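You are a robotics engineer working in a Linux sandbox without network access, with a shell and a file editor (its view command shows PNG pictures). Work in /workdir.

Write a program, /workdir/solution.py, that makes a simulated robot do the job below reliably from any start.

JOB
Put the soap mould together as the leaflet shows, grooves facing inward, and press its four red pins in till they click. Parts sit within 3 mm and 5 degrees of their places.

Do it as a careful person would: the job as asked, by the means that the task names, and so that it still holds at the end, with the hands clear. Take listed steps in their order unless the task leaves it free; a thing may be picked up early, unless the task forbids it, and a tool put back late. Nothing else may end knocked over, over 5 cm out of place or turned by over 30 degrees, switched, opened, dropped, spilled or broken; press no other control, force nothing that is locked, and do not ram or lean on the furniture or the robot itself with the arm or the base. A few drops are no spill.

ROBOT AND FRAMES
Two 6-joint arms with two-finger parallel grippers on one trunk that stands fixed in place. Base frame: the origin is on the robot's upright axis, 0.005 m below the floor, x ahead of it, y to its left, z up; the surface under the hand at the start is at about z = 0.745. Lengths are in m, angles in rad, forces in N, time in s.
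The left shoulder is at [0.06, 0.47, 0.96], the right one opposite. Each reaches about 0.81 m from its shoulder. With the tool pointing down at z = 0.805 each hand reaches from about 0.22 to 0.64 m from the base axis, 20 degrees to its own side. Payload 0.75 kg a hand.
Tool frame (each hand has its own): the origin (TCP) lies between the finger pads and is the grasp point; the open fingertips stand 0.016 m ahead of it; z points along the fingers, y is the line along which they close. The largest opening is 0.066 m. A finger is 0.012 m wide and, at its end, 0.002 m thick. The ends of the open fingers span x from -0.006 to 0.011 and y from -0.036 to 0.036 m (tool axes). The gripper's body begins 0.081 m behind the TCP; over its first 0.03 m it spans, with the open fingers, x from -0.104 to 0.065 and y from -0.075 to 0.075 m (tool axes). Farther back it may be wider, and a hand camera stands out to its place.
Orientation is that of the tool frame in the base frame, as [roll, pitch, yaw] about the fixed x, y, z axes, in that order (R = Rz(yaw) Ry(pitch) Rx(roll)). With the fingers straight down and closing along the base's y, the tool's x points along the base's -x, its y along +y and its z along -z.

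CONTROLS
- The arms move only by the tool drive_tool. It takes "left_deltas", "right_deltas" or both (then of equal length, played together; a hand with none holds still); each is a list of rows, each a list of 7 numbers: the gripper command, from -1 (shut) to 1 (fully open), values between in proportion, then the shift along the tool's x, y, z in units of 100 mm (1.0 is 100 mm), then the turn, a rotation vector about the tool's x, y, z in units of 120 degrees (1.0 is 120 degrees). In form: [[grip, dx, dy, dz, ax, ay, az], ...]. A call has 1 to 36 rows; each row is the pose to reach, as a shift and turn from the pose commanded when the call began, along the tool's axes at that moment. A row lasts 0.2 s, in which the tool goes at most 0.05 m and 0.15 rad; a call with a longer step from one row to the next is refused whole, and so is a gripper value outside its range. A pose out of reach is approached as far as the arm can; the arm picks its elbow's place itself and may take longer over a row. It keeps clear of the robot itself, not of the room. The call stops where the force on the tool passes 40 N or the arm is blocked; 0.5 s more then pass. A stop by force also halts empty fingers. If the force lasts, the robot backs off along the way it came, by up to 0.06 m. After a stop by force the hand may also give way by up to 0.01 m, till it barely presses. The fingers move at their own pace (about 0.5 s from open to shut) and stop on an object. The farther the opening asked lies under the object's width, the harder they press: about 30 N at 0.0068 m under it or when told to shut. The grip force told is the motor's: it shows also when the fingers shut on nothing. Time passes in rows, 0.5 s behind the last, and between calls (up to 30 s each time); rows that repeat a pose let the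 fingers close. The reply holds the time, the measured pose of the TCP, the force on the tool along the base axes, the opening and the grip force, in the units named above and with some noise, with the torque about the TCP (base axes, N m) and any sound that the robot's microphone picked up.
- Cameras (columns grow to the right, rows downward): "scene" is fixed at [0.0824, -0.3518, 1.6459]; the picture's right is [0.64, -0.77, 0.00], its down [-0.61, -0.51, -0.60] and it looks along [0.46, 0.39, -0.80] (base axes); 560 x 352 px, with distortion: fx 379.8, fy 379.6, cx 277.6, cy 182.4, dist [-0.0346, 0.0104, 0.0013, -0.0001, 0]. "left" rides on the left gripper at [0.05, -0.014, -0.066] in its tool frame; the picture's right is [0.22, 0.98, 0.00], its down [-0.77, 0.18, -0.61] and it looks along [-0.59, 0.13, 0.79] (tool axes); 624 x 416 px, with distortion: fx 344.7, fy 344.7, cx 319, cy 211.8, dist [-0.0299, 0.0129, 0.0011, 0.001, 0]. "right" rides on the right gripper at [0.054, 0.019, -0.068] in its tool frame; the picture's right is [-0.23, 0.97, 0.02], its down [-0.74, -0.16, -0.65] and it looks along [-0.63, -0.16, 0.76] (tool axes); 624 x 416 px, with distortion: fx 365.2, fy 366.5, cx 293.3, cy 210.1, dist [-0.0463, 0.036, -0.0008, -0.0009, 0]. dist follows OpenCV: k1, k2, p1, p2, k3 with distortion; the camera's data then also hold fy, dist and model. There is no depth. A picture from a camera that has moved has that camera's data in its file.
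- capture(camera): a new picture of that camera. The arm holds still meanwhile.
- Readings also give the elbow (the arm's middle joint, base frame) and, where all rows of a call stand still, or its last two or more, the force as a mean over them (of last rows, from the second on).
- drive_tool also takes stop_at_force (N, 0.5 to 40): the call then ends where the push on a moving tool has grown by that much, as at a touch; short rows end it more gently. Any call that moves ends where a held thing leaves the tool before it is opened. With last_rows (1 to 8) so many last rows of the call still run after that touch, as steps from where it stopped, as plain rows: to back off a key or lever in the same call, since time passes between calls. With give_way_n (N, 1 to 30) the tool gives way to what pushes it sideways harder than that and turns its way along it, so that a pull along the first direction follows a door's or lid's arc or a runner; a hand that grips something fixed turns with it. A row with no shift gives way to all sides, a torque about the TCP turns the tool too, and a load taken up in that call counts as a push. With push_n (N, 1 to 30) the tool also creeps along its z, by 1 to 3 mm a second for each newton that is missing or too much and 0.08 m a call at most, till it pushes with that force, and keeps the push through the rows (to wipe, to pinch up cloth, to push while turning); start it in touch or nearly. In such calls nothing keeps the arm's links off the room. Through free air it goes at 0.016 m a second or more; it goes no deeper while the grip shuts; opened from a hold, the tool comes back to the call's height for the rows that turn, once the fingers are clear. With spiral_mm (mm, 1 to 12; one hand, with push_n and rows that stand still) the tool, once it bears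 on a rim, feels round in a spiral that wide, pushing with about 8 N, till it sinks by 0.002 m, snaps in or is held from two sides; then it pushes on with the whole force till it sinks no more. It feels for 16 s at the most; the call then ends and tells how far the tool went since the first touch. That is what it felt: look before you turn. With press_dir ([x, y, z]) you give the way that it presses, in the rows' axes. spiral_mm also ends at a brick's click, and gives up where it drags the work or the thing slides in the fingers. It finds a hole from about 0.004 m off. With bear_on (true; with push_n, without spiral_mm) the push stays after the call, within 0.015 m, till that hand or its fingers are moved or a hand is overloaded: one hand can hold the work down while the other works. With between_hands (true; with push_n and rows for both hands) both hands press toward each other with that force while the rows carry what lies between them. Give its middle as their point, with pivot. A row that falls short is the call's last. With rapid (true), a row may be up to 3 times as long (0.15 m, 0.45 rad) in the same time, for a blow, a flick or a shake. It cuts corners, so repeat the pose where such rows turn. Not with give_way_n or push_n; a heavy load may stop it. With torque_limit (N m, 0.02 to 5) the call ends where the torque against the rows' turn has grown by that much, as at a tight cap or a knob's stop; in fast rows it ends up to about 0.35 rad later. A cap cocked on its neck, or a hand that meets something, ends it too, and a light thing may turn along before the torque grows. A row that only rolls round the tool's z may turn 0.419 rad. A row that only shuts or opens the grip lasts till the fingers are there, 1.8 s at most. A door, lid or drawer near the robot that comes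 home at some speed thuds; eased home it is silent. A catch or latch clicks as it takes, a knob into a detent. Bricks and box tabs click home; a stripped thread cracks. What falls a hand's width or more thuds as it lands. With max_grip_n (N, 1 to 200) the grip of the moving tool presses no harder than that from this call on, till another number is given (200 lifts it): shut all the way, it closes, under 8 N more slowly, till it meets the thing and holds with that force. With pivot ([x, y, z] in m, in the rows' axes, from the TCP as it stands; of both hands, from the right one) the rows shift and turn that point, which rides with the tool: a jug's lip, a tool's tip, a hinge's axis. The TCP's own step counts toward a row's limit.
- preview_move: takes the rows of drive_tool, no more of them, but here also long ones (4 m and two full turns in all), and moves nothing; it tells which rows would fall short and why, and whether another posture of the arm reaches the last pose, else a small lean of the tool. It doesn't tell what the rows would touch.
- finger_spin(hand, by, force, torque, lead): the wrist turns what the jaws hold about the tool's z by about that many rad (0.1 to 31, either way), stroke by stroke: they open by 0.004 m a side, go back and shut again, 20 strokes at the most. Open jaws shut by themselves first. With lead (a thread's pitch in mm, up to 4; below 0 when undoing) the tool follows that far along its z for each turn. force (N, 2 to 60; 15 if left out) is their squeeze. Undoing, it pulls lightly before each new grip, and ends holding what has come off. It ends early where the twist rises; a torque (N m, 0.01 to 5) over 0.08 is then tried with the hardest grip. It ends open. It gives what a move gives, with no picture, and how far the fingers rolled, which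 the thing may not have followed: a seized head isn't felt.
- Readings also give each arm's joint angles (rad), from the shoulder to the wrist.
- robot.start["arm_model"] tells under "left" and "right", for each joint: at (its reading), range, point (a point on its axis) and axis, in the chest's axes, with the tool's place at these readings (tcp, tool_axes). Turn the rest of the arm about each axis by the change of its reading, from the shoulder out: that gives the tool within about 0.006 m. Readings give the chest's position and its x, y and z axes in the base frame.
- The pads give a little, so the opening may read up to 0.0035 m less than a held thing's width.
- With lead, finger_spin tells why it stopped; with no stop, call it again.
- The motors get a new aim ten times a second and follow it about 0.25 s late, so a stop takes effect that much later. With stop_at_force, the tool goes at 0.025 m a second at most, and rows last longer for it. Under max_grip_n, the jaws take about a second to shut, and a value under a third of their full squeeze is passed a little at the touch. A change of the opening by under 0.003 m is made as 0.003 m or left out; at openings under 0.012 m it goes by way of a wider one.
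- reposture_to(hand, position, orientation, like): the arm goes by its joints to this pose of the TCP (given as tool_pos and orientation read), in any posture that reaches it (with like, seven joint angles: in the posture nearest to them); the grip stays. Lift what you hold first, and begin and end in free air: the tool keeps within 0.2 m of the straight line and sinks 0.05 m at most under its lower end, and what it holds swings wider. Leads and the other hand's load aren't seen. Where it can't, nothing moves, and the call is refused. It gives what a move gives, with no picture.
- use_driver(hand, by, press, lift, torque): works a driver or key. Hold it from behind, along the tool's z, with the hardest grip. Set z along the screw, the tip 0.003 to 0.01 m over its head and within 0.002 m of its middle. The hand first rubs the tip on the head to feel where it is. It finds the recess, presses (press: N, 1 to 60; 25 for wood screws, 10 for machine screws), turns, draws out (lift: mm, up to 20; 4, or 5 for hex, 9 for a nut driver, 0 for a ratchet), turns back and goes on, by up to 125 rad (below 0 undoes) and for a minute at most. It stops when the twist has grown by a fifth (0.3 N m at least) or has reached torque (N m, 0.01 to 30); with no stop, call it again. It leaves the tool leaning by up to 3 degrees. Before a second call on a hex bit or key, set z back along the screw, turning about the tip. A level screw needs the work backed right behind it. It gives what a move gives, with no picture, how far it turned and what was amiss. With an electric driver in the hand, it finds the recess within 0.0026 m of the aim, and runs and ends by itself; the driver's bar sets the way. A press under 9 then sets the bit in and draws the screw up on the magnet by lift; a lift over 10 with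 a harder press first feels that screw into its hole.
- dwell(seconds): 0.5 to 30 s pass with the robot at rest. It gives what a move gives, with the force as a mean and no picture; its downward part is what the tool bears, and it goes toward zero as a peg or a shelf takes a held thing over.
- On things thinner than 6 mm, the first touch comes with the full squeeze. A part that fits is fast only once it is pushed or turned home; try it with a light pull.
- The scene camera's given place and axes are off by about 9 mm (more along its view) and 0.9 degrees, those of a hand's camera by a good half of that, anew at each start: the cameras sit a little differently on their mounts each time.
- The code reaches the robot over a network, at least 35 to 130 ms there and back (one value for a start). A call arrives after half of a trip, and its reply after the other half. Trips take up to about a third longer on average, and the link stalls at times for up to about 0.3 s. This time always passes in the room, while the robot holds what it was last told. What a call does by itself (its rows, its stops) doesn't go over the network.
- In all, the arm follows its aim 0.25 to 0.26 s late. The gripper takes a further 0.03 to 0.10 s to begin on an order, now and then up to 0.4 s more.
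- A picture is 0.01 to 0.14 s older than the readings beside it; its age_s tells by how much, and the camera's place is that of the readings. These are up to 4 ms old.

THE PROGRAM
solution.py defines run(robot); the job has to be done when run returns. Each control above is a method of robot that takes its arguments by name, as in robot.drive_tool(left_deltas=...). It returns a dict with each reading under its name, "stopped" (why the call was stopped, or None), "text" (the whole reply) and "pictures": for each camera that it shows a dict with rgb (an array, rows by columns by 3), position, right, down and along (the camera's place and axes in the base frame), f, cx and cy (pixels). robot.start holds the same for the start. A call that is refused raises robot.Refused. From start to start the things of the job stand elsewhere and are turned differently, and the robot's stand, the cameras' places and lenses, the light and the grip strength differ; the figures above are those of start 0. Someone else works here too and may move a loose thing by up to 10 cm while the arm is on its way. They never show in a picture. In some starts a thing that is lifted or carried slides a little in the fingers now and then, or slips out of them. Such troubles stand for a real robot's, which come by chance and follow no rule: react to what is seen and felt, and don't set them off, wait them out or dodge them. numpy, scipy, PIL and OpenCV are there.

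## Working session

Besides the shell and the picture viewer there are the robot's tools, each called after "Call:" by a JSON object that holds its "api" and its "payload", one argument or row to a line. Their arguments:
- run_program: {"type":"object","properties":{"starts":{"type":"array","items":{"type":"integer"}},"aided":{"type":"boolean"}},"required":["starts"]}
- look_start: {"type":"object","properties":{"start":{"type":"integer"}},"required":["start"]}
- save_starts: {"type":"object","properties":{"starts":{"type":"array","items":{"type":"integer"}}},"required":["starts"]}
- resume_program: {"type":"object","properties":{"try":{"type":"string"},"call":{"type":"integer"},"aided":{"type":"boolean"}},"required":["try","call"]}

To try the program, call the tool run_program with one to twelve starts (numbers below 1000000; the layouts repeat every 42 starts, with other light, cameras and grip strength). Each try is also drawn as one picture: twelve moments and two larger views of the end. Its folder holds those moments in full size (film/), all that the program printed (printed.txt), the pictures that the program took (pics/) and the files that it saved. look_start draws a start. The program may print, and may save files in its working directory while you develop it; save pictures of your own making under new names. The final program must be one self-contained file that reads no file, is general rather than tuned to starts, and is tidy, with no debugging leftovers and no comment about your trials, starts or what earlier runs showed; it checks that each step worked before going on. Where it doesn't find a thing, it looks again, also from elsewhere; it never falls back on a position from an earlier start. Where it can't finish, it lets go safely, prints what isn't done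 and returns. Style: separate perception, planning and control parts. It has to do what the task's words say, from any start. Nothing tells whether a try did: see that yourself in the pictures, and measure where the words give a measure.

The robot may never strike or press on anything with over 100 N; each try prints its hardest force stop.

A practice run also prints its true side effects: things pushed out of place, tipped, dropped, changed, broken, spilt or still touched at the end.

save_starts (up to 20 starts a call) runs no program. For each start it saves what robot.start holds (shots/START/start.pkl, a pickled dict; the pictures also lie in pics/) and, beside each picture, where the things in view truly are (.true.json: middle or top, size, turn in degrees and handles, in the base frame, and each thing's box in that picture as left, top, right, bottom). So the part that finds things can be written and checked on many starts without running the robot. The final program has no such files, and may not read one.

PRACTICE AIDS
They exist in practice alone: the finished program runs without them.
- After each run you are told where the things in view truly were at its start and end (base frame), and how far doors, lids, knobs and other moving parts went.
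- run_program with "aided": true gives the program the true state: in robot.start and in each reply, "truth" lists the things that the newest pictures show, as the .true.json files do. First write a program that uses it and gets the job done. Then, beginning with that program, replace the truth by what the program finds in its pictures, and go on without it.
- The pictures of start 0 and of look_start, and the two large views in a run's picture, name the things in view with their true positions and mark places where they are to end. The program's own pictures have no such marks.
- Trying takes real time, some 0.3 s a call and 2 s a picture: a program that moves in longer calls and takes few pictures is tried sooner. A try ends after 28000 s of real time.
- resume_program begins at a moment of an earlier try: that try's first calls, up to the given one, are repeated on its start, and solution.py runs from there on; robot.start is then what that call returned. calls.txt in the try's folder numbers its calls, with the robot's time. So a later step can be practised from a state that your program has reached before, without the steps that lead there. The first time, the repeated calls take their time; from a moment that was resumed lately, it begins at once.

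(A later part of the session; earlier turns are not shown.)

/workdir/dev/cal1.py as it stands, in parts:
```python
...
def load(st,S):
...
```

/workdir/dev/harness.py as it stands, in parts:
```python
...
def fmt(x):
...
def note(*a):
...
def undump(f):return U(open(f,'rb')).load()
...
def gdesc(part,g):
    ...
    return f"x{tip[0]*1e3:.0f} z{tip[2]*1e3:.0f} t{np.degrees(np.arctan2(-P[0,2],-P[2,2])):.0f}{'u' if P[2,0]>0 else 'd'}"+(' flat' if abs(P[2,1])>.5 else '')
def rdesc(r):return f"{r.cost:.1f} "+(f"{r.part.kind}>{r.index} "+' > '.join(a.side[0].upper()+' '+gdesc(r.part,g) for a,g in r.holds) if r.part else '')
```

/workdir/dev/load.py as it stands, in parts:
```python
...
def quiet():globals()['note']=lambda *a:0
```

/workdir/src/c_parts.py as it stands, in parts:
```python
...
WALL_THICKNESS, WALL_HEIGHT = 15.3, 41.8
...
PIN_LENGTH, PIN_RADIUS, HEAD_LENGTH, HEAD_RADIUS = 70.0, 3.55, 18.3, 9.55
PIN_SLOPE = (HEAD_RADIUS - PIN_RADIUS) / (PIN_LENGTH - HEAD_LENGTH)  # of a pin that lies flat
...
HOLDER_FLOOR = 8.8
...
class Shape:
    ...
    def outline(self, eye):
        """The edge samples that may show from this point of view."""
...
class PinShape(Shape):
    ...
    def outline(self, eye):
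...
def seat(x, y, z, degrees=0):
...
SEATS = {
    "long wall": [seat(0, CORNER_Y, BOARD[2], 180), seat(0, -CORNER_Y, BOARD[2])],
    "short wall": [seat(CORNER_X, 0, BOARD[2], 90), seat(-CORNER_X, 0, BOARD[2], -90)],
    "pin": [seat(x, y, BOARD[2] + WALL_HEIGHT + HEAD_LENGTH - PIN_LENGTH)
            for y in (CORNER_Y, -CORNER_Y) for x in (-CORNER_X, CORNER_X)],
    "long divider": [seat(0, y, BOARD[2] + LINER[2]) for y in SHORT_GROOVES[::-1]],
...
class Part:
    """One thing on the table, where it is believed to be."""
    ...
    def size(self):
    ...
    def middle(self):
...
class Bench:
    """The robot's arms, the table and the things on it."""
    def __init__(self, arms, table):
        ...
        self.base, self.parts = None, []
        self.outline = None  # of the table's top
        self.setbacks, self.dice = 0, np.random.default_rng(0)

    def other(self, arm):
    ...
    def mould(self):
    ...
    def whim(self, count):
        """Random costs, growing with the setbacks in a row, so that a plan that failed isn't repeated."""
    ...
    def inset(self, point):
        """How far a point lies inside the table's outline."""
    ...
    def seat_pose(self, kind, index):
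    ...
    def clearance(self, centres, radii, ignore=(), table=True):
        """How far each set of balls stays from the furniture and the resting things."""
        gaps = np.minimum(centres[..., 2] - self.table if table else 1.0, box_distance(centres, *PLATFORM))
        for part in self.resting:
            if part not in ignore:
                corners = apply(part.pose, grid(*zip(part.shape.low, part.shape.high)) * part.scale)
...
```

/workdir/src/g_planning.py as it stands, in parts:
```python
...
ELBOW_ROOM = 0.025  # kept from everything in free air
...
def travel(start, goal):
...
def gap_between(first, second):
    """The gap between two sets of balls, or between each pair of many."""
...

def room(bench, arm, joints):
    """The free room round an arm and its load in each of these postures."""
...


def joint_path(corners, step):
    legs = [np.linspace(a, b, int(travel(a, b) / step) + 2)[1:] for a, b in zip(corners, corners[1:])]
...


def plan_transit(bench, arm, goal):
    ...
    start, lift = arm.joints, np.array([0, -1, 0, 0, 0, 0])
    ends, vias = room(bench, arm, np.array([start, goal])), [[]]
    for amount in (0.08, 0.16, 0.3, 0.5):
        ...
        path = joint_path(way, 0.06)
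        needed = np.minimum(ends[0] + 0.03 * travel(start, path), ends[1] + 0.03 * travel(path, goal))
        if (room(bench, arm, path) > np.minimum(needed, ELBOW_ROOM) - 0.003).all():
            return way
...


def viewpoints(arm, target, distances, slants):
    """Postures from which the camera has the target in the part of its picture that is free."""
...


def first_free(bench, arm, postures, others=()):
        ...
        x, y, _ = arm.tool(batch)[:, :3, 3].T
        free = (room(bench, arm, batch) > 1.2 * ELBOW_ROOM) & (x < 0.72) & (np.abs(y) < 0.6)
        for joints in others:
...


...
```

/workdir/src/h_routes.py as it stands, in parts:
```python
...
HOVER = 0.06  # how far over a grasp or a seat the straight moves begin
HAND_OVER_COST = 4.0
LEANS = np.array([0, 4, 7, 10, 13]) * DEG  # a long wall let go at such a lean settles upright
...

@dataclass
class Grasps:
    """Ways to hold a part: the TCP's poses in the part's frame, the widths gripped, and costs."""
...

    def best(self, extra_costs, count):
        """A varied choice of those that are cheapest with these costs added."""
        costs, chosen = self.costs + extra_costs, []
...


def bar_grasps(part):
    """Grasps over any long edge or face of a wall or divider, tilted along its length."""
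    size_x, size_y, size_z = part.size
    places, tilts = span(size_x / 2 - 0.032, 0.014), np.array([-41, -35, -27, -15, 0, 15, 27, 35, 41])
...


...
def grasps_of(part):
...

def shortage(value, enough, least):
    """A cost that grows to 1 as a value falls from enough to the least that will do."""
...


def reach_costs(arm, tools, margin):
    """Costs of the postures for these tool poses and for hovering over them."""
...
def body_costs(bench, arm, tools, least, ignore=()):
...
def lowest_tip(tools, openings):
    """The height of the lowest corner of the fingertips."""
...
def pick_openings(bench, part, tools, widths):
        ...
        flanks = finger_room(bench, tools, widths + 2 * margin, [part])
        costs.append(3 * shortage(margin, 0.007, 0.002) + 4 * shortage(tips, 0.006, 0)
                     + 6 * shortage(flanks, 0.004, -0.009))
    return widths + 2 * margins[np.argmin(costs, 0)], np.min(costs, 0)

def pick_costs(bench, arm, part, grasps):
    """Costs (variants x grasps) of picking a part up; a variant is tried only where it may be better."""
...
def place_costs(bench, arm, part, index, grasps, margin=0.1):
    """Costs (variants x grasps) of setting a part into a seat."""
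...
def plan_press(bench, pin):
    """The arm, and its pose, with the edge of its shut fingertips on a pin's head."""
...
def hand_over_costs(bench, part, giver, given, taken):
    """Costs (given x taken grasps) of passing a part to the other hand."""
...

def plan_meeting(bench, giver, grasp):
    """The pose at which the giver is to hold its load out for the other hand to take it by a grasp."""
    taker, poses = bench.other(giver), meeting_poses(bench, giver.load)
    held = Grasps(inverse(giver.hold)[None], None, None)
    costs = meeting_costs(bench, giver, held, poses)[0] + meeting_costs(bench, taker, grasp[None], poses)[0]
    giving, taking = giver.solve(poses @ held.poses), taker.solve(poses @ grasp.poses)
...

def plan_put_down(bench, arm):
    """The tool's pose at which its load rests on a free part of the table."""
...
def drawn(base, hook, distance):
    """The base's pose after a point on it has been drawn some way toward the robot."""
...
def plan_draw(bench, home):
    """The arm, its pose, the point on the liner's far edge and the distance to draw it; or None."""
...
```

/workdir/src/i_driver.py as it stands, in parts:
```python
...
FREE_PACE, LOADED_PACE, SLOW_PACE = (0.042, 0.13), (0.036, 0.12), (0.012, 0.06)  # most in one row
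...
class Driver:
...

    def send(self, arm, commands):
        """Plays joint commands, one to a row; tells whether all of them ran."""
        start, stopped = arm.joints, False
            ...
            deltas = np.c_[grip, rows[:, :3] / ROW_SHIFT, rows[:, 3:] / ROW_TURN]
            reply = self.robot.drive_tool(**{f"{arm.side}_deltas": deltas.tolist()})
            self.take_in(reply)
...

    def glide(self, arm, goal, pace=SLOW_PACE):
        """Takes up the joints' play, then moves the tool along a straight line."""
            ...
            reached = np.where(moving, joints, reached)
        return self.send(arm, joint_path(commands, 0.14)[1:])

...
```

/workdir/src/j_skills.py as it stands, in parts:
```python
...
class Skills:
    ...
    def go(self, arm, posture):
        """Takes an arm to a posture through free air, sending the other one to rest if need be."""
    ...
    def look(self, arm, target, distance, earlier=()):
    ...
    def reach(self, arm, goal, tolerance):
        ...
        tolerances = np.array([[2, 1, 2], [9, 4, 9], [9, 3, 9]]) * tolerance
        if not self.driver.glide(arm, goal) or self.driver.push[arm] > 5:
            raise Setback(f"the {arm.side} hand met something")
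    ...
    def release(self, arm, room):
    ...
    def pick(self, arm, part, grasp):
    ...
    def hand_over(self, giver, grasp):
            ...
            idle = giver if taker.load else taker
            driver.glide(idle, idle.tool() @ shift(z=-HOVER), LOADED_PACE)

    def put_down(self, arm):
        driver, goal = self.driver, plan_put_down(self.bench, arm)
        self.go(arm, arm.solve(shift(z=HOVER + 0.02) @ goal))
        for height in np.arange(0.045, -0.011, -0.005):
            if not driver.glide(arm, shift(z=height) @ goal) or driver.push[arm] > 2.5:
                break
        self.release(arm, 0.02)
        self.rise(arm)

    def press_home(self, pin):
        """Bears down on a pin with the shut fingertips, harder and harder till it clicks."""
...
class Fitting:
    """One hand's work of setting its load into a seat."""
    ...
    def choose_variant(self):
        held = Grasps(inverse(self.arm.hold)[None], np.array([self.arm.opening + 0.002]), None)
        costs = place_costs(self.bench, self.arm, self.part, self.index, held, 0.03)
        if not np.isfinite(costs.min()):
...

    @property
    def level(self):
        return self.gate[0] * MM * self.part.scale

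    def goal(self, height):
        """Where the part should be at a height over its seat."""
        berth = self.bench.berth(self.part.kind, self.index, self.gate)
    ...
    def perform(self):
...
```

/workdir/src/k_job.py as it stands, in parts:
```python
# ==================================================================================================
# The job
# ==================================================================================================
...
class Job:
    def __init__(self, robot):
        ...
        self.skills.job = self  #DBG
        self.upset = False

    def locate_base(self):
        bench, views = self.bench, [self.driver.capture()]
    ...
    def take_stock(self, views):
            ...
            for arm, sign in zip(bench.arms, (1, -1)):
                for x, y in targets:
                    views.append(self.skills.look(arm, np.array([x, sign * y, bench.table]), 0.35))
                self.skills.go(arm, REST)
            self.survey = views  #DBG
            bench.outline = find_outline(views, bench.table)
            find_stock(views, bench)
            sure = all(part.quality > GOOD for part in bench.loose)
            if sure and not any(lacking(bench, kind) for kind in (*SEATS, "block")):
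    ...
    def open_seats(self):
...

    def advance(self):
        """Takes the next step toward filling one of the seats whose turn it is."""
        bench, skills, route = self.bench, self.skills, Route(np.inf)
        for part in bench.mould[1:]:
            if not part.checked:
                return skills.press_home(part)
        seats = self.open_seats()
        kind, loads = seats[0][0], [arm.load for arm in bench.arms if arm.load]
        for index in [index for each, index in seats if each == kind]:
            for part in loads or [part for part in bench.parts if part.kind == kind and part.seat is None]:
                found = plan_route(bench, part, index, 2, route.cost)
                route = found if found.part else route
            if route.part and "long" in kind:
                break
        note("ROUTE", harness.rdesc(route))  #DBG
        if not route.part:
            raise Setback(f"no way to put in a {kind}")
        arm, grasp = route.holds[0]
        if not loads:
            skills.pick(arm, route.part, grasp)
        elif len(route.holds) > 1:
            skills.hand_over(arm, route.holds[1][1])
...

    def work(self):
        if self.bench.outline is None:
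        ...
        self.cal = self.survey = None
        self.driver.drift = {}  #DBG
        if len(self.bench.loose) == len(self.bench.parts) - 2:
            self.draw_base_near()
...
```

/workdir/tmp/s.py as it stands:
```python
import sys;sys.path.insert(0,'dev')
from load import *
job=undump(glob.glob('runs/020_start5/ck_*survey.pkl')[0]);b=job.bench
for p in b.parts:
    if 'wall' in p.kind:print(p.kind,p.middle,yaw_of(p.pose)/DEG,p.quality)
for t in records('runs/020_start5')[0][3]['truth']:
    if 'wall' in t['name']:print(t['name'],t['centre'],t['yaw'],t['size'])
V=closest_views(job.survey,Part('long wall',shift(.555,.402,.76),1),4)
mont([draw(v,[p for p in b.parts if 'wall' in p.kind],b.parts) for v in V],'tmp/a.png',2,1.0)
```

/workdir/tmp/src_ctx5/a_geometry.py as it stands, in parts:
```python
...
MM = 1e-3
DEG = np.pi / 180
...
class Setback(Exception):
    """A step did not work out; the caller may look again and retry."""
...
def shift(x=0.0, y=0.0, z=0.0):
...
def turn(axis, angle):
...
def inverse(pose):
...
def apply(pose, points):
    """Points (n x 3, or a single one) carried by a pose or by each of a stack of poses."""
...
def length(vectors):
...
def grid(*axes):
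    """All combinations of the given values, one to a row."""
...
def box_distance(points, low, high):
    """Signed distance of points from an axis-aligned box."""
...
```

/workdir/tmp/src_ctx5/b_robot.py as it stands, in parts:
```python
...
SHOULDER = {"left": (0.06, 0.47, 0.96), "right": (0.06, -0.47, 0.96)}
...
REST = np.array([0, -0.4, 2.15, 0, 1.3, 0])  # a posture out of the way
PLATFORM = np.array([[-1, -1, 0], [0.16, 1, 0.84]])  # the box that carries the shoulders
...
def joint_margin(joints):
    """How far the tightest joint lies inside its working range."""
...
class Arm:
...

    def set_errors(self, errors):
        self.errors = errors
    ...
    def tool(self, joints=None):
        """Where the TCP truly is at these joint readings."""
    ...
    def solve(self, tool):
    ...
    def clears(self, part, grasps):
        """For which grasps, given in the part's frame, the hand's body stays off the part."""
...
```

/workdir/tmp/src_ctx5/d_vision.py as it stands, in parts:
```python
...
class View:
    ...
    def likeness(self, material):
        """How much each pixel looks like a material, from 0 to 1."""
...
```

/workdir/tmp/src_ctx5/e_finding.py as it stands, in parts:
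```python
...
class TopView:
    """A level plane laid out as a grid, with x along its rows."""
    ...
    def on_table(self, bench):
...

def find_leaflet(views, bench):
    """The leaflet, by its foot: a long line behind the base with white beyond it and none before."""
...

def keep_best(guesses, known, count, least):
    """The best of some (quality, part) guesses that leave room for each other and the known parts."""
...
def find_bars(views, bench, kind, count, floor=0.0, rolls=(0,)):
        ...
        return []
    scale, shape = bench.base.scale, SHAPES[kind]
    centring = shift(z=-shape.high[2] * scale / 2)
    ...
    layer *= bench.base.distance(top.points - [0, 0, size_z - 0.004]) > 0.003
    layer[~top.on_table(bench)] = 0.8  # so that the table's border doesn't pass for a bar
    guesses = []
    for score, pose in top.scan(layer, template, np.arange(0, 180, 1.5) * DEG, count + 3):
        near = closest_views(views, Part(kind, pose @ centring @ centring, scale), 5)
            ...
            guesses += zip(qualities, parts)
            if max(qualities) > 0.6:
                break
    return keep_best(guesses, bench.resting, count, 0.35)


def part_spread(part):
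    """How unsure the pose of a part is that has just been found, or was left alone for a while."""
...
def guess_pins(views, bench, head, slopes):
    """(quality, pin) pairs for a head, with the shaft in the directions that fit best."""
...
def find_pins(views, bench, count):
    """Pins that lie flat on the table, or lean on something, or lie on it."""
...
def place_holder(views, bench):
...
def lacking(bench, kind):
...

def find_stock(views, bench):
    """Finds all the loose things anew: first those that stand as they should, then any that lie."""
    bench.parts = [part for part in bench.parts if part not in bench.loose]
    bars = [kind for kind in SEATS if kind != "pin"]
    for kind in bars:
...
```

View /workdir/tmp/a.png

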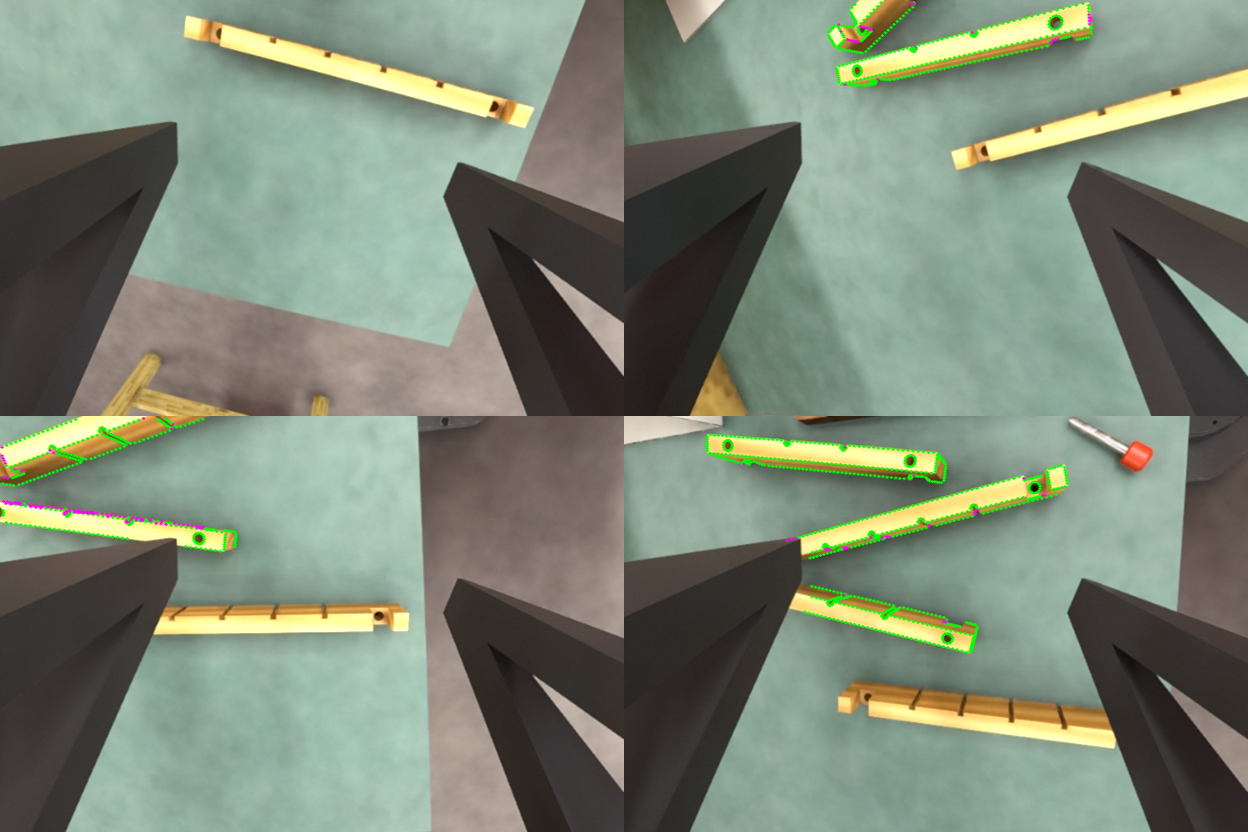

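```bash
cd /workdir && export OPENBLAS_NUM_THREADS=1; sed -n '/^# Ranges/,/^def tone/p;/^LOOKS/,/^$/p;/def likeness/,/^$/p' src/d_vision.py | head -40; cat >> tmp/s.py <<'EOF'
v=V[0];print(v.rgb[58,330],v.rgb[70,370],v.likeness('wall')[58,330]);print(V[3].rgb[306,380],V[3].likeness('wall')[306,380])
top=TopView(b.table+.043,.002);L=top.likeness(job.survey,'wall')
cv2.imwrite('tmp/a.png',np.uint8(np.hstack([L,top.likeness(job.survey,'mat'),top.on_table(b)])[300:]*255))
EOF
python tmp/s.py | tail -2
```

```text
LOOKS = {"mat": ((-1.0, -0.6, 0.4, 0.7), (-0.7, -0.5, -0.16, -0.08), (-0.25, -0.15, 0.15, 0.3)),
         "wall": ((-0.4, 0.5, 8, 9), (-0.04, 0.05, 0.65, 0.85), (0.12, 0.25, 8, 9)),
         "white": ((-0.2, 0.7, 8, 9), (-0.2, -0.1, 0.12, 0.22), (-0.2, -0.1, 0.12, 0.22)),
         "blue": ((-0.8, 0.5, 8, 9), (-9, -8, -0.15, -0.05), (-9, -8, -0.17, -0.08)),
         "block": ((-9, -8, 0.6, 0.9), (0.0, 0.1, 0.65, 0.85), (-0.1, 0.05, 0.6, 0.8)),
         "red": ((-1.6, -1.0, 8, 9), (0.55, 0.85, 8, 9), (-9, -8, 1.5, 2.0))}

    def likeness(self, material):
        """How much each pixel looks like a material, from 0 to 1."""
        tones = tone(cv2.GaussianBlur(self.rgb, (3, 3), 0.6))
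        green = tones[::4, ::4][(tones[::4, ::4, 1] < -0.1) & (self.hidden[::4, ::4] == 0)]
        tones -= (np.median(green, 0) if len(green) > 200 else TONES[MATERIAL["mat"]]) * [1, 0, 0.6]
        fades = [np.interp(tones[..., k], bounds, (0, 1, 1, 0)) for k, bounds in enumerate(LOOKS[material])]
        return np.prod(fades, 0, np.float32)

[250 222 127] [255 255 157] 0.5882241
[254 235 138] 0.7705062
```

View /workdir/tmp/a.png

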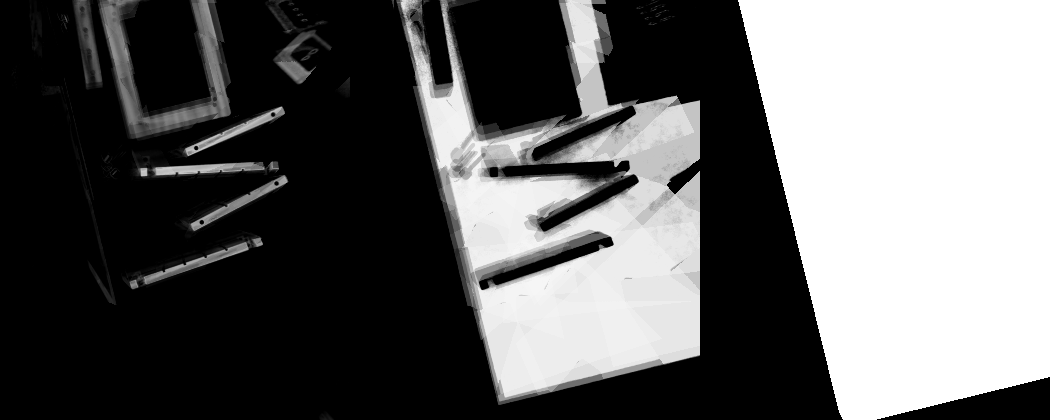

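```bash
cd /workdir && export OPENBLAS_NUM_THREADS=1; sed -n '/^def find_heads/,/^def lacking/p' src/e_finding.py; sed -n 1,22p src/a_geometry.py; cat dev/load.py; grep -n REST src/*.py | cut -c1-130
```

```text
def find_heads(views, bench, heights, count):
    """The reddest small spots at some heights over the table."""
    tops, heads = [TopView(bench.table + height, 0.004) for height in heights], []
    layers = [top.likeness(views, "red") for top in tops]
    redness = np.array([(cv2.GaussianBlur(layer, (0, 0), 1.3) - cv2.GaussianBlur(layer, (0, 0), 5))
                        * top.vacant(bench) * top.on_table(bench) for top, layer in zip(tops, layers)])
    points = np.array([top.points for top in tops])
    while len(heads) < count and redness.max() > 0.2:
        heads.append(points.reshape(-1, 3)[redness.argmax()])
        apart = points - heads[-1]
        redness[length(apart[..., :2]) < 0.016 + 0.3 * np.abs(apart[..., 2])] = 0
    return heads


def guess_pins(views, bench, head, slopes):
    """(quality, pin) pairs for a head, with the shaft in the directions that fit best."""
    scale = bench.base.scale
    to_point = shift(z=(HEAD_LENGTH / 2 - PIN_LENGTH) * MM * scale)
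    pins = [Part("pin", shift(*head) @ turn("z", yaw) @ turn("y", np.pi / 2 - slope) @ to_point, scale)
            for yaw, slope in grid(np.arange(0, 360, 8) * DEG, slopes)]
    near = closest_views(views, pins[0], 4)
    pins.sort(key=lambda pin: -edge_mark(near, pin))
    doubt = spread(0.003, 0.1) if len(slopes) > 1 else part_spread(pins[0])
    return [(try_pose(near, [pin], bench.parts, doubt) - 0.05 * (len(slopes) > 1), pin) for pin in pins[:3]]


def find_pins(views, bench, count):
    """Pins that lie flat on the table, or lean on something, or lie on it."""
    guesses = []
    for head in find_heads(views, bench, [HEAD_RADIUS * MM * bench.base.scale], 2 * count):
        guesses += guess_pins(views, bench, head, [PIN_SLOPE])
    for head in find_heads(views, bench, np.arange(10, 80, 10) * MM, 2 * count):
        steepest = np.arcsin(min((head[2] - bench.table) / (PIN_LENGTH - HEAD_LENGTH / 2) / MM, 1))
        if steepest > 0.25:
            guesses += guess_pins(views, bench, head, np.linspace(0, steepest, int(steepest / 0.3) + 2))
    return keep_best(guesses, bench.resting, count, 0.3)


def edge_mark(views, part, scene=()):
    """A quick rating of how well a part's outline lies near edges in the pictures."""
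    traces = trace_all(views, [part], scene, 4)
    return sum(trace.match(2.5)[1].sum() for trace in traces) / (sum(t.weight.sum() for t in traces) + 30)


def place_holder(views, bench):
    """The holder, which stands crosswise under the middles of the upright dividers, if there are any."""
    dividers = [part for part in bench.loose if "divider" in part.kind and part.pose[2, 2] > 0.9]
    if not dividers:
        return []
    x, y, _ = np.mean([part.middle for part in dividers], 0)
    pose = shift(x, y, bench.table) @ turn("z", yaw_of(dividers[0].pose) + np.pi / 2)
    holders = [Part("holder", pose @ shift(slide), bench.base.scale)
               for slide in span(0.014 * (6 - len(dividers)), 0.014)]
    return [max(holders, key=lambda holder: edge_mark(closest_views(views, holder, 4), holder, dividers))]


def lacking(bench, kind):
"""Assembles the soap mould: long walls, short walls, pins, long dividers, short dividers.

Both arms are first calibrated on pictures of the mould's base. One hand then carries each part,
by way of the table or of the other hand where reach demands it, while the free hand's camera
watches it into its place.

Sections: geometry, models, perception, planning, control, and the job itself.
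"""
import itertools
from dataclasses import dataclass

import cv2
import numpy as np
from scipy.optimize import least_squares
from scipy.spatial.transform import Rotation

MM = 1e-3
DEG = np.pi / 180
SIDES = ("left", "right")


class Setback(Exception):
import sys,pickle,glob,time,os;sys.path[:0]=['/workdir/dev','/workdir/tools']
from mont import mont
for _f in sorted(glob.glob('/workdir/src/[a-z]_*.py')):exec(compile(open(_f).read(),_f,'exec'))
np.set_printoptions(linewidth=200,suppress=True,precision=2)
import harness
from harness import note,draw,checkpoint,keep,undump,dump,records
harness.G=globals()
NAMES={'long mould wall':'long wall','short mould wall':'short wall','long divider':'long divider','short divider':'short divider','locking pin':'pin','pin block':'block','divider holder':'holder','mould base':'base','soap mould leaflet':'leaflet'}
SHAPES["guard"]=Shape().add_solid((1000,200,260),"white")
def truth_of(d,upto=1e9):
    T={}
    for c,n,kw,r in records(d):
        if c>upto:break
        for t in r.get('truth') or []:
            if not any(k[0]==t['name'] and length(np.subtract(k[1],t['centre']))<.004 for k in T):T[(t['name'],tuple(t['centre']))]=t
    return list(T.values())
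def true_parts(d,base):
    T=truth_of(d);b=[t for t in T if t['name']=='mould base'][0]
    f=lambda t:shift(*t['centre'][:2],t['foot_top_z'][0])@turn('z',t['yaw']*DEG)
    M=base.pose@inverse(f(b));out=[]
    for t in T:
        p=Part(NAMES[t['name']],M@f(t),base.scale);p.t=t;p.c=apply(M,t['centre']);out.append(p)
    return out
def surveys():
    for f in sorted(glob.glob('/workdir/runs/0*_*/ck_*survey.pkl')):
        j=undump(f)
        if len(j.cal)>10:yield os.path.dirname(f),j
class Friction:pass
Part.checked=False
def plan_pic(j,views,area=None,step=0.001,parts=None):
    b=j.bench;area=WORKSPACE if area is None else area
    top=TopView(b.table+0.015,step,area);im=np.uint8(top.blend(views,lambda v:v.rgb.astype(np.float32)))[:,:,::-1].copy()
    for p in parts or b.parts:
        for box in (p.shape.boxes if p.kind=='pin' else [(p.shape.low,p.shape.high)]):
            c=apply(p.pose,grid(*zip(*box))*p.scale)[:,:2]
            cv2.polylines(im,[cv2.convexHull(np.int32((c-area[0])/step))],True,(255,0,255))
    return np.ascontiguousarray(im.swapaxes(0,1)[::-1,::-1])
Bench.setbacks=0;Bench.dice=np.random.default_rng(0)
def quiet():globals()['note']=lambda *a:0
src/b_robot.py:9:REST = np.array([0, -0.4, 2.15, 0, 1.3, 0])  # a posture out of the way
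src/g_planning.py:41:            vias.append([first, np.r_[waist, REST[1:3], (start + goal)[3:] / 2], last])
src/g_planning.py:45:    vias += [[first], [last], [first, last]] + [[first, REST + 1.5 * s, last] for s in scatter]
src/j_skills.py:17:        if way is None and not other.load and (away := plan_transit(self.bench, other, REST)) is not None:
src/k_job.py:22:            self.skills.go(arm, REST)
src/k_job.py:28:                self.skills.go(arm, REST)
src/k_job.py:39:            self.skills.go(arm, REST)
src/k_job.py:60:                self.skills.go(arm, REST)
```

```bash
cd /workdir && export OPENBLAS_NUM_THREADS=1; cat > tmp/e.py <<'EOF'
from tools.sub import sub,between
sub('a_','import least_squares','import least_squares, linear_sum_assignment')
sub('d_','(-0.04, 0.05, 0.65, 0.85)','(-0.1, 0.0, 0.65, 0.85)')
# finding
between('e_','def keep_best(','    scale, shape = bench.base.scale','''def lacking(bench, kind):
    return len(SEATS.get(kind, [None])) - sum(part.kind == kind for part in bench.parts)


def adopt(bench, guesses, least):
    """Takes on the best of some (quality, part) guesses, as far as they are lacking and have room."""
    note("guesses", guesses[0][1].kind if guesses else "", np.sort([q for q, _ in guesses])[::-1][:12] * 100)  #DBG
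    for quality, part in sorted(guesses, key=lambda guess: -guess[0]):
        solids = [other for other in bench.resting if other.kind not in ("holder", "leaflet")]
        overlap, part.quality = -0.4 * min(part.size.min(), 0.012), quality
        if quality > least and lacking(bench, part.kind) and min(map(part.gap_to, solids)) > overlap:
            bench.parts.append(part)


def guess_bars(views, bench, kind, floor=0.0, rolls=(0,)):
    """Guesses at walls, dividers or the block, resting on a floor and rolled about their length."""
    count = lacking(bench, kind)
    if not count:
        return []
''')
sub('e_','''def lacking(bench, kind):
    return len(SEATS.get(kind, [None])) - sum(part.kind == kind for part in bench.parts)


def find_stock''','def find_stock')
sub('e_','on_table(bench)] = 0.8','on_table(bench)] = 0.5')
sub('e_','count + 3):','count + 6):')
sub('e_','''            if max(qualities) > 0.6:
                break
    return keep_best(guesses, bench.resting, count, 0.35)
''','''            if max(qualities) > 0.6:
                break
        if len({tuple(part.middle // 0.02) for quality, part in guesses if quality > 0.65}) > count:
            break
    return guesses
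''')
sub('e_','''        if len({tuple(part.middle // 0.02) for quality, part in guesses if quality > 0.65}) > count:
            break
''','')
sub('e_','''def find_pins(views, bench, count):
    """Pins that lie flat on the table, or lean on something, or lie on it."""
    guesses = []
''','''def guess_pins(views, bench):
    """Guesses at pins that lie flat on the table, or lean on something, or lie on it."""
    count, guesses = lacking(bench, "pin"), []
''')
sub('e_','def guess_pins(views, bench, head, slopes)','def guess_shafts(views, bench, head, slopes)')
sub('e_','guess_pins(views, bench, head, [PIN','guess_shafts(views, bench, head, [PIN')
sub('e_','guess_pins(views, bench, head, np','guess_shafts(views, bench, head, np')
sub('e_','return keep_best(guesses, bench.resting, count, 0.3)','return guesses')
between('e_','    bars = [kind for kind in SEATS',None,'''    walls, dividers = ("long wall", "short wall"), ("long divider", "short divider")

    def seek(kinds, floor=0.0, rolls=(0,)):
        adopt(bench, [guess for kind in kinds for guess in guess_bars(views, bench, kind, floor, rolls)], 0.35)

    seek(walls)
    seek(dividers, floor=HOLDER_FLOOR * MM)
    bench.parts += place_holder(views, bench)
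    seek(["block"], rolls=(0, np.pi / 2))
    seek(walls + dividers, rolls=(np.pi / 2, -np.pi / 2))
    seek(walls, rolls=(np.pi,))
    adopt(bench, guess_pins(views, bench), 0.3)
''')
# fence
sub('e_','''def find_leaflet(''','''def find_fence(outline):
    """The table's right end, along which the room's wall runs, as an outward normal and a distance."""
    normals = turn("z", np.arange(-115, -64) * DEG)[:, :3, 0]
    distances = (outline.reshape(-1, 2) @ normals[:, :2].T).max(0)
    nearest = np.argmin(distances - normals @ [0.5, -0.3, 0])
    return normals[nearest], max(distances[nearest], normals[nearest] @ [0.3, -0.57, 0])


def find_leaflet(''')
sub('c_','''        self.outline = None  # of the table's top
''','''        self.outline = None  # of the table's top
        self.fence = np.array([0.2, -0.98, 0]), 0.62  # a wary guess at the room's wall, till it is seen
''')
sub('c_','''box_distance(centres, *PLATFORM))
''','''box_distance(centres, *PLATFORM))
        gaps = np.minimum(gaps, self.fence[1] - centres @ self.fence[0])
''')
sub('k_','''            find_stock(views, bench)
''','''            bench.fence = find_fence(bench.outline)
            find_stock(views, bench)
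''')
sub('b_','''    def set_errors(self''','''    @property
    def rest(self):
        """The posture out of the way, turned a little inward."""
        return REST - [0.15 * np.sign(SHOULDER[self.side][1]), 0, 0, 0, 0, 0]

    def set_errors(self''')
sub('j_','other, REST)','other, other.rest)')
import re
s=open('src/k_job.py').read().replace('go(arm, REST)','go(arm, arm.rest)');open('src/k_job.py','w').write(s)
sub('k_','''                for x, y in targets:
                    views.append(self.skills.look(arm, np.array([x, sign * y, bench.table]), 0.35))
''','''                for target in np.c_[np.multiply(targets, [1, sign]), [bench.table] * len(targets)]:
                    if bench.outline is None or bench.inset(target) > 0:
                        views.append(self.skills.look(arm, target, 0.35))
''')
sub('k_','''        self.driver.drift = {}  #DBG
''','''        self.driver.drift = getattr(self.driver, "drift", {}); self.bench.fence = find_fence(self.bench.outline); self.router = None  #DBG
''')
# transit
between('g_','def room(','def joint_path','''def rooms(bench, arm, joints):
    """In each of these postures, the room to the things, over the table and to the other arm."""
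    balls = arm.balls(joints, loaded=True)
    aloft = (balls[0][..., 2] - balls[1]).min(-1) - bench.table - WALL_HEIGHT * MM  # over things unknown
    apart = gap_between(balls, bench.other(arm).balls(loaded=True))
    return np.stack([bench.clearance(*balls), aloft, apart], -1)


''')
sub('g_','ends, vias = room(','ends, vias = rooms(')
sub('g_','''        needed = np.minimum(ends[0] + 0.03 * travel(start, path), ends[1] + 0.03 * travel(path, goal))
        if (room(bench''','''        needed = (ends[:, None] + 0.06 * travel(way[[0, -1], None], path)[..., None]).min(0)
        if (rooms(bench''')
sub('g_','free = (room(bench, arm, batch) >','free = (rooms(bench, arm, batch).min(1) >')
sub('g_','''def viewpoints(''','''def plan_retreat(bench, arm):
    """The pose to which an open hand draws back from the other hand's load."""
    angle, distance = grid(np.arange(-45, 46, 15) * DEG, (0.05, 0.07, 0.09, 0.11)).T
    goals, halfway = (arm.tool() @ shift(far * np.sin(angle), 0, -far * np.cos(angle))
                      for far in (distance, distance / 3))
    other, postures = bench.other(arm), arm.solve(goals)
    free = np.minimum(rooms(bench, arm, postures).min(1), ELBOW_ROOM)
    free += np.minimum(gap_between(arm.balls(arm.solve(halfway)), other.balls()), 0.01)
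    merit = free + np.minimum(joint_margin(postures), 0.05) - 0.01 * np.abs(angle) - 0.05 * distance
    return goals[merit.argmax()]


def viewpoints(''')
sub('j_','idle.tool() @ shift(z=-HOVER), LOADED_PACE','plan_retreat(bench, idle), LOADED_PACE')
# guard
sub('i_','''    def send(self, arm, commands):
        """Plays joint commands, one to a row; tells whether all of them ran."""''','''    def send(self, arm, commands, **options):
        """Plays joint commands, one to a row; tells whether all of them ran."""''')
sub('i_','deltas.tolist()})','deltas.tolist()}, **options)')
sub('i_','def glide(self, arm, goal, pace=SLOW_PACE):','def glide(self, arm, goal, pace=SLOW_PACE, **options):')
sub('i_','joint_path(commands, 0.14)[1:])','joint_path(commands, 0.14)[1:], **options)')
sub('j_','if not self.driver.glide(arm, goal) or self.driver.push[arm] > 5:','if not self.driver.glide(arm, goal, stop_at_force=20) or self.driver.push[arm] > 5:')
# routes
between('h_','''
    def best(self''','''

def bar_grasps''','')
sub('h_','HAND_OVER_COST = 4.0','HAND_OVER_COST, PUT_DOWN_COST = 4.0, 4.5')
sub('h_','''        costs.append(3 * shortage(margin, 0.007, 0.002) + 4 * shortage(tips, 0.006, 0)
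                     + 6 * shortage(flanks, 0.004, -0.009))''','''        costs.append(3 * shortage(margin, 0.007, 0.002) + 4 * shortage(tips, 0.006, 0)
                     + 6 * shortage(flanks, 0.004, -0.001 if part.kind == "pin" else -0.009))''')
between('h_','''@dataclass
class Route:''','def plan_meeting','')
between('h_','def plan_put_down','''# ==================================================================================================
# Planning: drawing''','''def resting_places(bench, part):
    """Poses in which a part may be put down on a free part of the table, and their costs."""
    x, y, yaw = grid(np.arange(0.26, 0.68, 0.05), np.arange(-0.42, 0.6, 0.06), np.arange(0, 360, 30)).T
    poses, balls = shift(x, y, bench.table) @ turn("z", yaw * DEG), part.balls()
    if part.kind == "pin":
        poses = poses @ shift(z=PIN_RADIUS * MM) @ turn("y", np.pi / 2 - PIN_SLOPE)
    gaps = bench.clearance(apply(poses, balls[:, :3]), balls[:, 3], table=False)
    insets = np.array([min(map(bench.inset, marks)) for marks in apply(poses, part.marks)])
    costs = 3 * shortage(gaps, 0.08, 0.025) + 3 * shortage(insets, 0.1, 0.04) + bench.whim(len(poses))
    best = np.argsort(costs)[:400]
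    return poses[best], costs[best] + PUT_DOWN_COST


def table_costs(bench, arm, tools, widths):
    """Costs of holding a part by these tool poses while it rests on a free part of the table."""
    costs = 3 * shortage(lowest_tip(tools, widths + 0.008) - bench.table, 0.001, -0.003)
    costs += shortage(-tools[..., 2, 2], 0.7, 0.4)
    left = np.isfinite(costs)
    costs[left] += reach_costs(arm, tools[left], 0.1)
    return costs


def plan_put_down(bench, arm, poses, costs):
    """The cost and the tool's pose for putting its load down at the best of some resting places."""
    part, rolls = arm.load, np.arange(0, 360, 15 if arm.load.kind == "pin" else 90) * DEG
    if part.kind == "pin":
        variants, extra = turn("z", rolls), 0
    else:
        heights = np.abs(turn("x", rolls)[:, 2, :3]) @ part.size / 2
        variants = shift(z=heights) @ turn("x", rolls) @ shift(z=-heights[0])
        extra = 30 * (rolls != 0) + 60 * ("divider" in part.kind)
    tools = poses[:, None] @ variants @ inverse(arm.hold)
    costs = costs[:, None] + extra + table_costs(bench, arm, tools, arm.opening)
    if (left := np.isfinite(costs)).any():
        costs[left] += body_costs(bench, arm, tools[left], 0.005)
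    return costs.min(), tools.reshape(-1, 4, 4)[costs.argmin()]


@dataclass
class Step:
    """The next thing to do with a part, and the cost of its whole route to a seat."""
    cost: float
    target: object  # a grasp, a pose of the tool or the index of a seat
    action: str
    arm: Arm
    part: Part


class Router:
    """Plans by which hands, grasps and halts on the table the parts of one kind go to their seats."""

    def __init__(self, bench, kind):
        self.bench, self.sample = bench, Part(kind, np.eye(4), bench.base.scale)
        grasps, (left, right) = grasps_of(self.sample), bench.arms
        self.grasps = {arm: grasps[arm.clears(self.sample, grasps.poses)] for arm in bench.arms}
        passes = hand_over_costs(bench, self.sample, left, self.grasps[left], self.grasps[right])
        self.passes = {left: passes, right: passes.T}

    def onward(self, index, places, handling):
        """The costs of going on to a seat: from each hand's grasps, and from each resting place."""
        bench, held, own = self.bench, {}, {}
        for arm, grasps in self.grasps.items():
            own[arm] = grasps.costs + 2 * bench.whim(len(grasps.costs))
            held[arm] = own[arm] + place_costs(bench, arm, self.sample, index, grasps).min(0)
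        for arm in bench.arms * 3:
            resting = places + np.min([(handling[each] + held[each]).min(1) for each in bench.arms], 0)
            passed = (self.passes[arm] + held[bench.other(arm)]).min(1)
            halted = np.inf if "divider" in self.sample.kind else (handling[arm] + resting[:, None]).min(0)
            held[arm] = np.minimum(held[arm], own[arm] + np.minimum(passed, halted))
        return held, resting

    def steps_in_hand(self, arm, index, held, poses, resting):
        bench, part, other = self.bench, arm.load, self.bench.other(arm)
        passed = hand_over_costs(bench, part, arm, grasp_of(arm), self.grasps[other])[0] + held[other]
        fitted = place_costs(bench, arm, part, index, grasp_of(arm), 0.03).min()
        return [Step(fitted, index, "fit", arm, part),
                Step(passed.min(), self.grasps[other][passed.argmin()], "hand over", arm, part),
                Step(*plan_put_down(bench, arm, poses, resting), "put down", arm, part)]

    def next_step(self, seats):
        """Shares the parts out among the open seats, and gives the step to begin with."""
        bench, kind, table = self.bench, self.sample.kind, []
        poses, places = resting_places(bench, self.sample)
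        handling = {arm: table_costs(bench, arm, poses[:, None] @ grasps.poses, grasps.widths)
                    for arm, grasps in self.grasps.items()}
        onward = [self.onward(index, places, handling) for index in seats]
        for arm in [arm for arm in bench.arms if arm.load]:
            table.append([self.steps_in_hand(arm, index, held, poses, resting)
                          for index, (held, resting) in zip(seats, onward)])
        for part in [part for part in bench.loose if part.kind == kind]:
            picks = {arm: pick_costs(bench, arm, part, grasps).min(0) for arm, grasps in self.grasps.items()}
            totals = [{arm: picks[arm] + held[arm] for arm in picks} for held, _ in onward]
            table.append([[Step(costs.min(), self.grasps[arm][costs.argmin()], "pick", arm, part)
                           for arm, costs in total.items()] for total in totals])
        table = [[min(steps, key=lambda step: step.cost) for steps in row] for row in table]
        costs = np.reshape([[min(step.cost, 999) for step in row] for row in table], (-1, len(seats)))
        note(" costs", costs)  #DBG
        ranked = [(table[j][k].action == "pick", k * ("long" in kind), costs[j, k], j, k)
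                  for j, k in zip(*linear_sum_assignment(costs)) if costs[j, k] < 999]
        if not ranked or min(ranked)[0] and any(arm.load for arm in bench.arms):
            raise Setback(f"there is no way to put in a {kind}")
        *_, j, k = min(ranked)
        return table[j][k]


''')
sub('h_','''def shortage(''','''def grasp_of(arm):
    """The grasp by which an arm holds its load."""
    return Grasps(inverse(arm.hold)[None], np.array([arm.opening + 0.002]), np.zeros(1))


def shortage(''')
sub('h_','''    held = Grasps(inverse(giver.hold)[None], None, None)
''','''    held = grasp_of(giver)
''')
sub('j_','''        held = Grasps(inverse(self.arm.hold)[None], np.array([self.arm.opening + 0.002]), None)
        costs = place_costs(self.bench, self.arm, self.part, self.index, held, 0.03)''','''        costs = place_costs(self.bench, self.arm, self.part, self.index, grasp_of(self.arm), 0.03)''')
sub('j_','''    def put_down(self, arm):
        driver, goal = self.driver, plan_put_down(self.bench, arm)
        self.go(arm, arm.solve(shift(z=HOVER + 0.02) @ goal))
        for height in np.arange(0.045, -0.011, -0.005):
            if not driver.glide(arm, shift(z=height) @ goal) or driver.push[arm] > 2.5:
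                break
        self.release(arm, 0.02)
''','''    def put_down(self, arm, goal):
        driver, part = self.driver, arm.load
        self.go(arm, arm.solve(shift(z=HOVER + 0.02) @ goal))
        for height in (0.02, *np.arange(0.012, -0.011, -0.003)):
            if not driver.glide(arm, shift(z=height) @ goal) or driver.push[arm] > 3:
                break
        self.release(arm, 0.02)
        part.pose = goal @ arm.hold
''')
between('k_','    def advance(self','    def work(self','''    def advance(self):
        """Takes the next step toward filling one of the seats whose turn it is."""
        bench, skills, seats = self.bench, self.skills, self.open_seats()
        for part in bench.mould[1:]:
            if not part.checked:
                return skills.press_home(part)
        kind = seats[0][0]
        if not self.router or self.router.sample.kind != kind:
            self.router = Router(bench, kind)
        step = self.router.next_step([index for each, index in seats if each == kind])
        note("ROUTE", harness.rdesc(step))  #DBG
        if step.action == "pick":
            skills.pick(step.arm, step.part, step.target)
        elif step.action == "hand over":
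            skills.hand_over(step.arm, step.target)
        elif step.action == "put down":
            skills.put_down(step.arm, step.target)
        else:
            Fitting(skills, step.arm, step.target).perform()

''')
sub('k_','        self.upset = False\n\n','        self.router, self.upset = None, False\n\n')
between('/workdir/dev/harness.py','def rdesc',None,'''def rdesc(s):return f"{s.cost:.1f} {s.part.kind} {s.action} {s.arm.side[0].upper()} "+(str(s.target) if s.action=='fit' else fmt(s.target[:3,3]*1e3) if s.action=='put down' else gdesc(s.part,s.target))+(' at '+fmt(s.part.middle[:2]*1e3) if s.action=='pick' else '')
''')
EOF
python -c "exec(open('tmp/e.py').read())"; cat >> dev/load.py <<'EOF'
Bench.fence=np.array([0.2,-0.98,0]),0.62
EOF
cat > dev/t_route.py <<'EOF'
"""dry run of the routing on survey checkpoints"""
from load import *
quiet()
for f in sys.argv[1:]:
    job=undump(f);b=job.bench;t0=time.time();b.fence=find_fence(b.outline)
    if job.survey and len(b.parts)<18:find_stock(job.survey,b)
    home=b.base.pose
    for _ in range(3):
        p=plan_draw(b,home)
        if p:b.base.pose=drawn(b.base,p[2],p[3])
    out=[];R=None
    try:
        for _ in range(60):
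            seats=job.open_seats()
            if not seats:break
            kind=seats[0][0]
            if not R or R.sample.kind!=kind:R=Router(b,kind);out.append('| '+kind[0]+kind.split()[-1][0])
            s=R.next_step([i for k,i in seats if k==kind]);arm=s.arm;part=s.part
            if s.action=='pick':arm.load,arm.hold=part,inverse(s.target.poses);out.append(f' {s.cost:.0f}{arm.side[0].upper()}')
            elif s.action=='hand over':
                plan_meeting(b,arm,s.target);o=b.other(arm);arm.load=None;o.load,o.hold=part,inverse(s.target.poses);out.append('>')
            elif s.action=='put down':part.pose=s.target@arm.hold;arm.load=None;out.append('_')
            else:
                arm.load=None;part.seat=s.target;part.pose=b.seat_pose(kind,s.target);part.checked=True;out.append(str(s.target))
                if kind=='pin':plan_press(b,part)
    except Setback as e:out.append(' !! '+str(e))
    print(f.split('/')[1][4:],len(b.parts),f'{time.time()-t0:.0f}s',''.join(out),flush=True)
EOF
ls runs/*/ck_*survey.pkl | awk -F'[/]' '{split($2,a,"start"); f[a[2]]=$0} END{for(k in f)print f[k]}' | sort > tmp/surveys.txt; wc -l tmp/surveys.txt; (timeout 560 python dev/t_route.py $(grep -E "start(4|5|10)/" tmp/surveys.txt) & timeout 560 python dev/t_route.py $(grep -E "start(1|2|0)/" tmp/surveys.txt); wait)
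```

```text
17 tmp/surveys.txt
start1 18 71s | lw 9L>0 0L1| sw 7L1 11L_ 5L>0| pp 0L0 1R3 1R1 6L2| ld 4R>>>>>>>>>>>>>>>>>>>>>>>>>>>>>>>>>>>>>>>
start10 18 90s | lw 0L0 0L1| sw 0L1 1L0| pp 0L0 7L_ 0L2 6L_ 0L1 10L>3| ld 6R>>>>>>>>>>>>>>>>>>>>>>>>>>>>>>>>>>>>>>
start0 18 88s | lw 11L>0 0L1| sw 1L1 6L>0| pp 1L0 1R3 5R>2 8L>1| ld 3R>>>>>>>>>>>>>>>>>>>>>>>>>>>>>>>>>>>>>>>
start4 18 75s | lw 7L>0 0L1| sw 2L1 5L>0| pp 0L0 1R1 1R2 12R3| ld 1R>>>>>>>>>>>>>>>>>>>>>>>>>>>>>>>>>>>>>>>>>
start2 18 91s | lw 0L0 0L1| sw 0L1 5L>0| pp 1R2 1R1 4L0 7L>3| ld 6R>>>>>>>>>>>>>>>>>>>>>>>>>>>>>>>>>>>>>>>>>
start5 18 107s | lw 7L>0 0L1| sw 0L1 5L>0| pp 3L0 3R2 4R1 9R3| ld 1R>>>>>>>>>>>>>>>>>>>>>>>>>>>>>>>>>>>>>>>>>
```

```bash
cd /workdir && export OPENBLAS_NUM_THREADS=1; sed -i "s/arm.load,arm.hold=part,inverse(s.target.poses);/arm.load,arm.hold,arm.opening=part,inverse(s.target.poses),s.target.widths-.001;/; s/o.load,o.hold=part,inverse(s.target.poses);/o.load,o.hold,o.opening=part,inverse(s.target.poses),s.target.widths-.001;/" dev/t_route.py; (python dev/t_route.py $(sed -n '1~2p' tmp/surveys.txt) & python dev/t_route.py $(sed -n '2~2p' tmp/surveys.txt); wait) > tmp/route.txt 2>&1; cat tmp/route.txt
```

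```text
Traceback (most recent call last):
Traceback (most recent call last):
  File "/workdir/dev/t_route.py", line 5, in <module>
    job=undump(f);b=job.bench;t0=time.time();b.fence=find_fence(b.outline)
                                                                ^^^^^^^^^
AttributeError: 'Bench' object has no attribute 'outline'
  File "/workdir/dev/t_route.py", line 5, in <module>
    job=undump(f);b=job.bench;t0=time.time();b.fence=find_fence(b.outline)
                                                                ^^^^^^^^^
AttributeError: 'Bench' object has no attribute 'outline'
```

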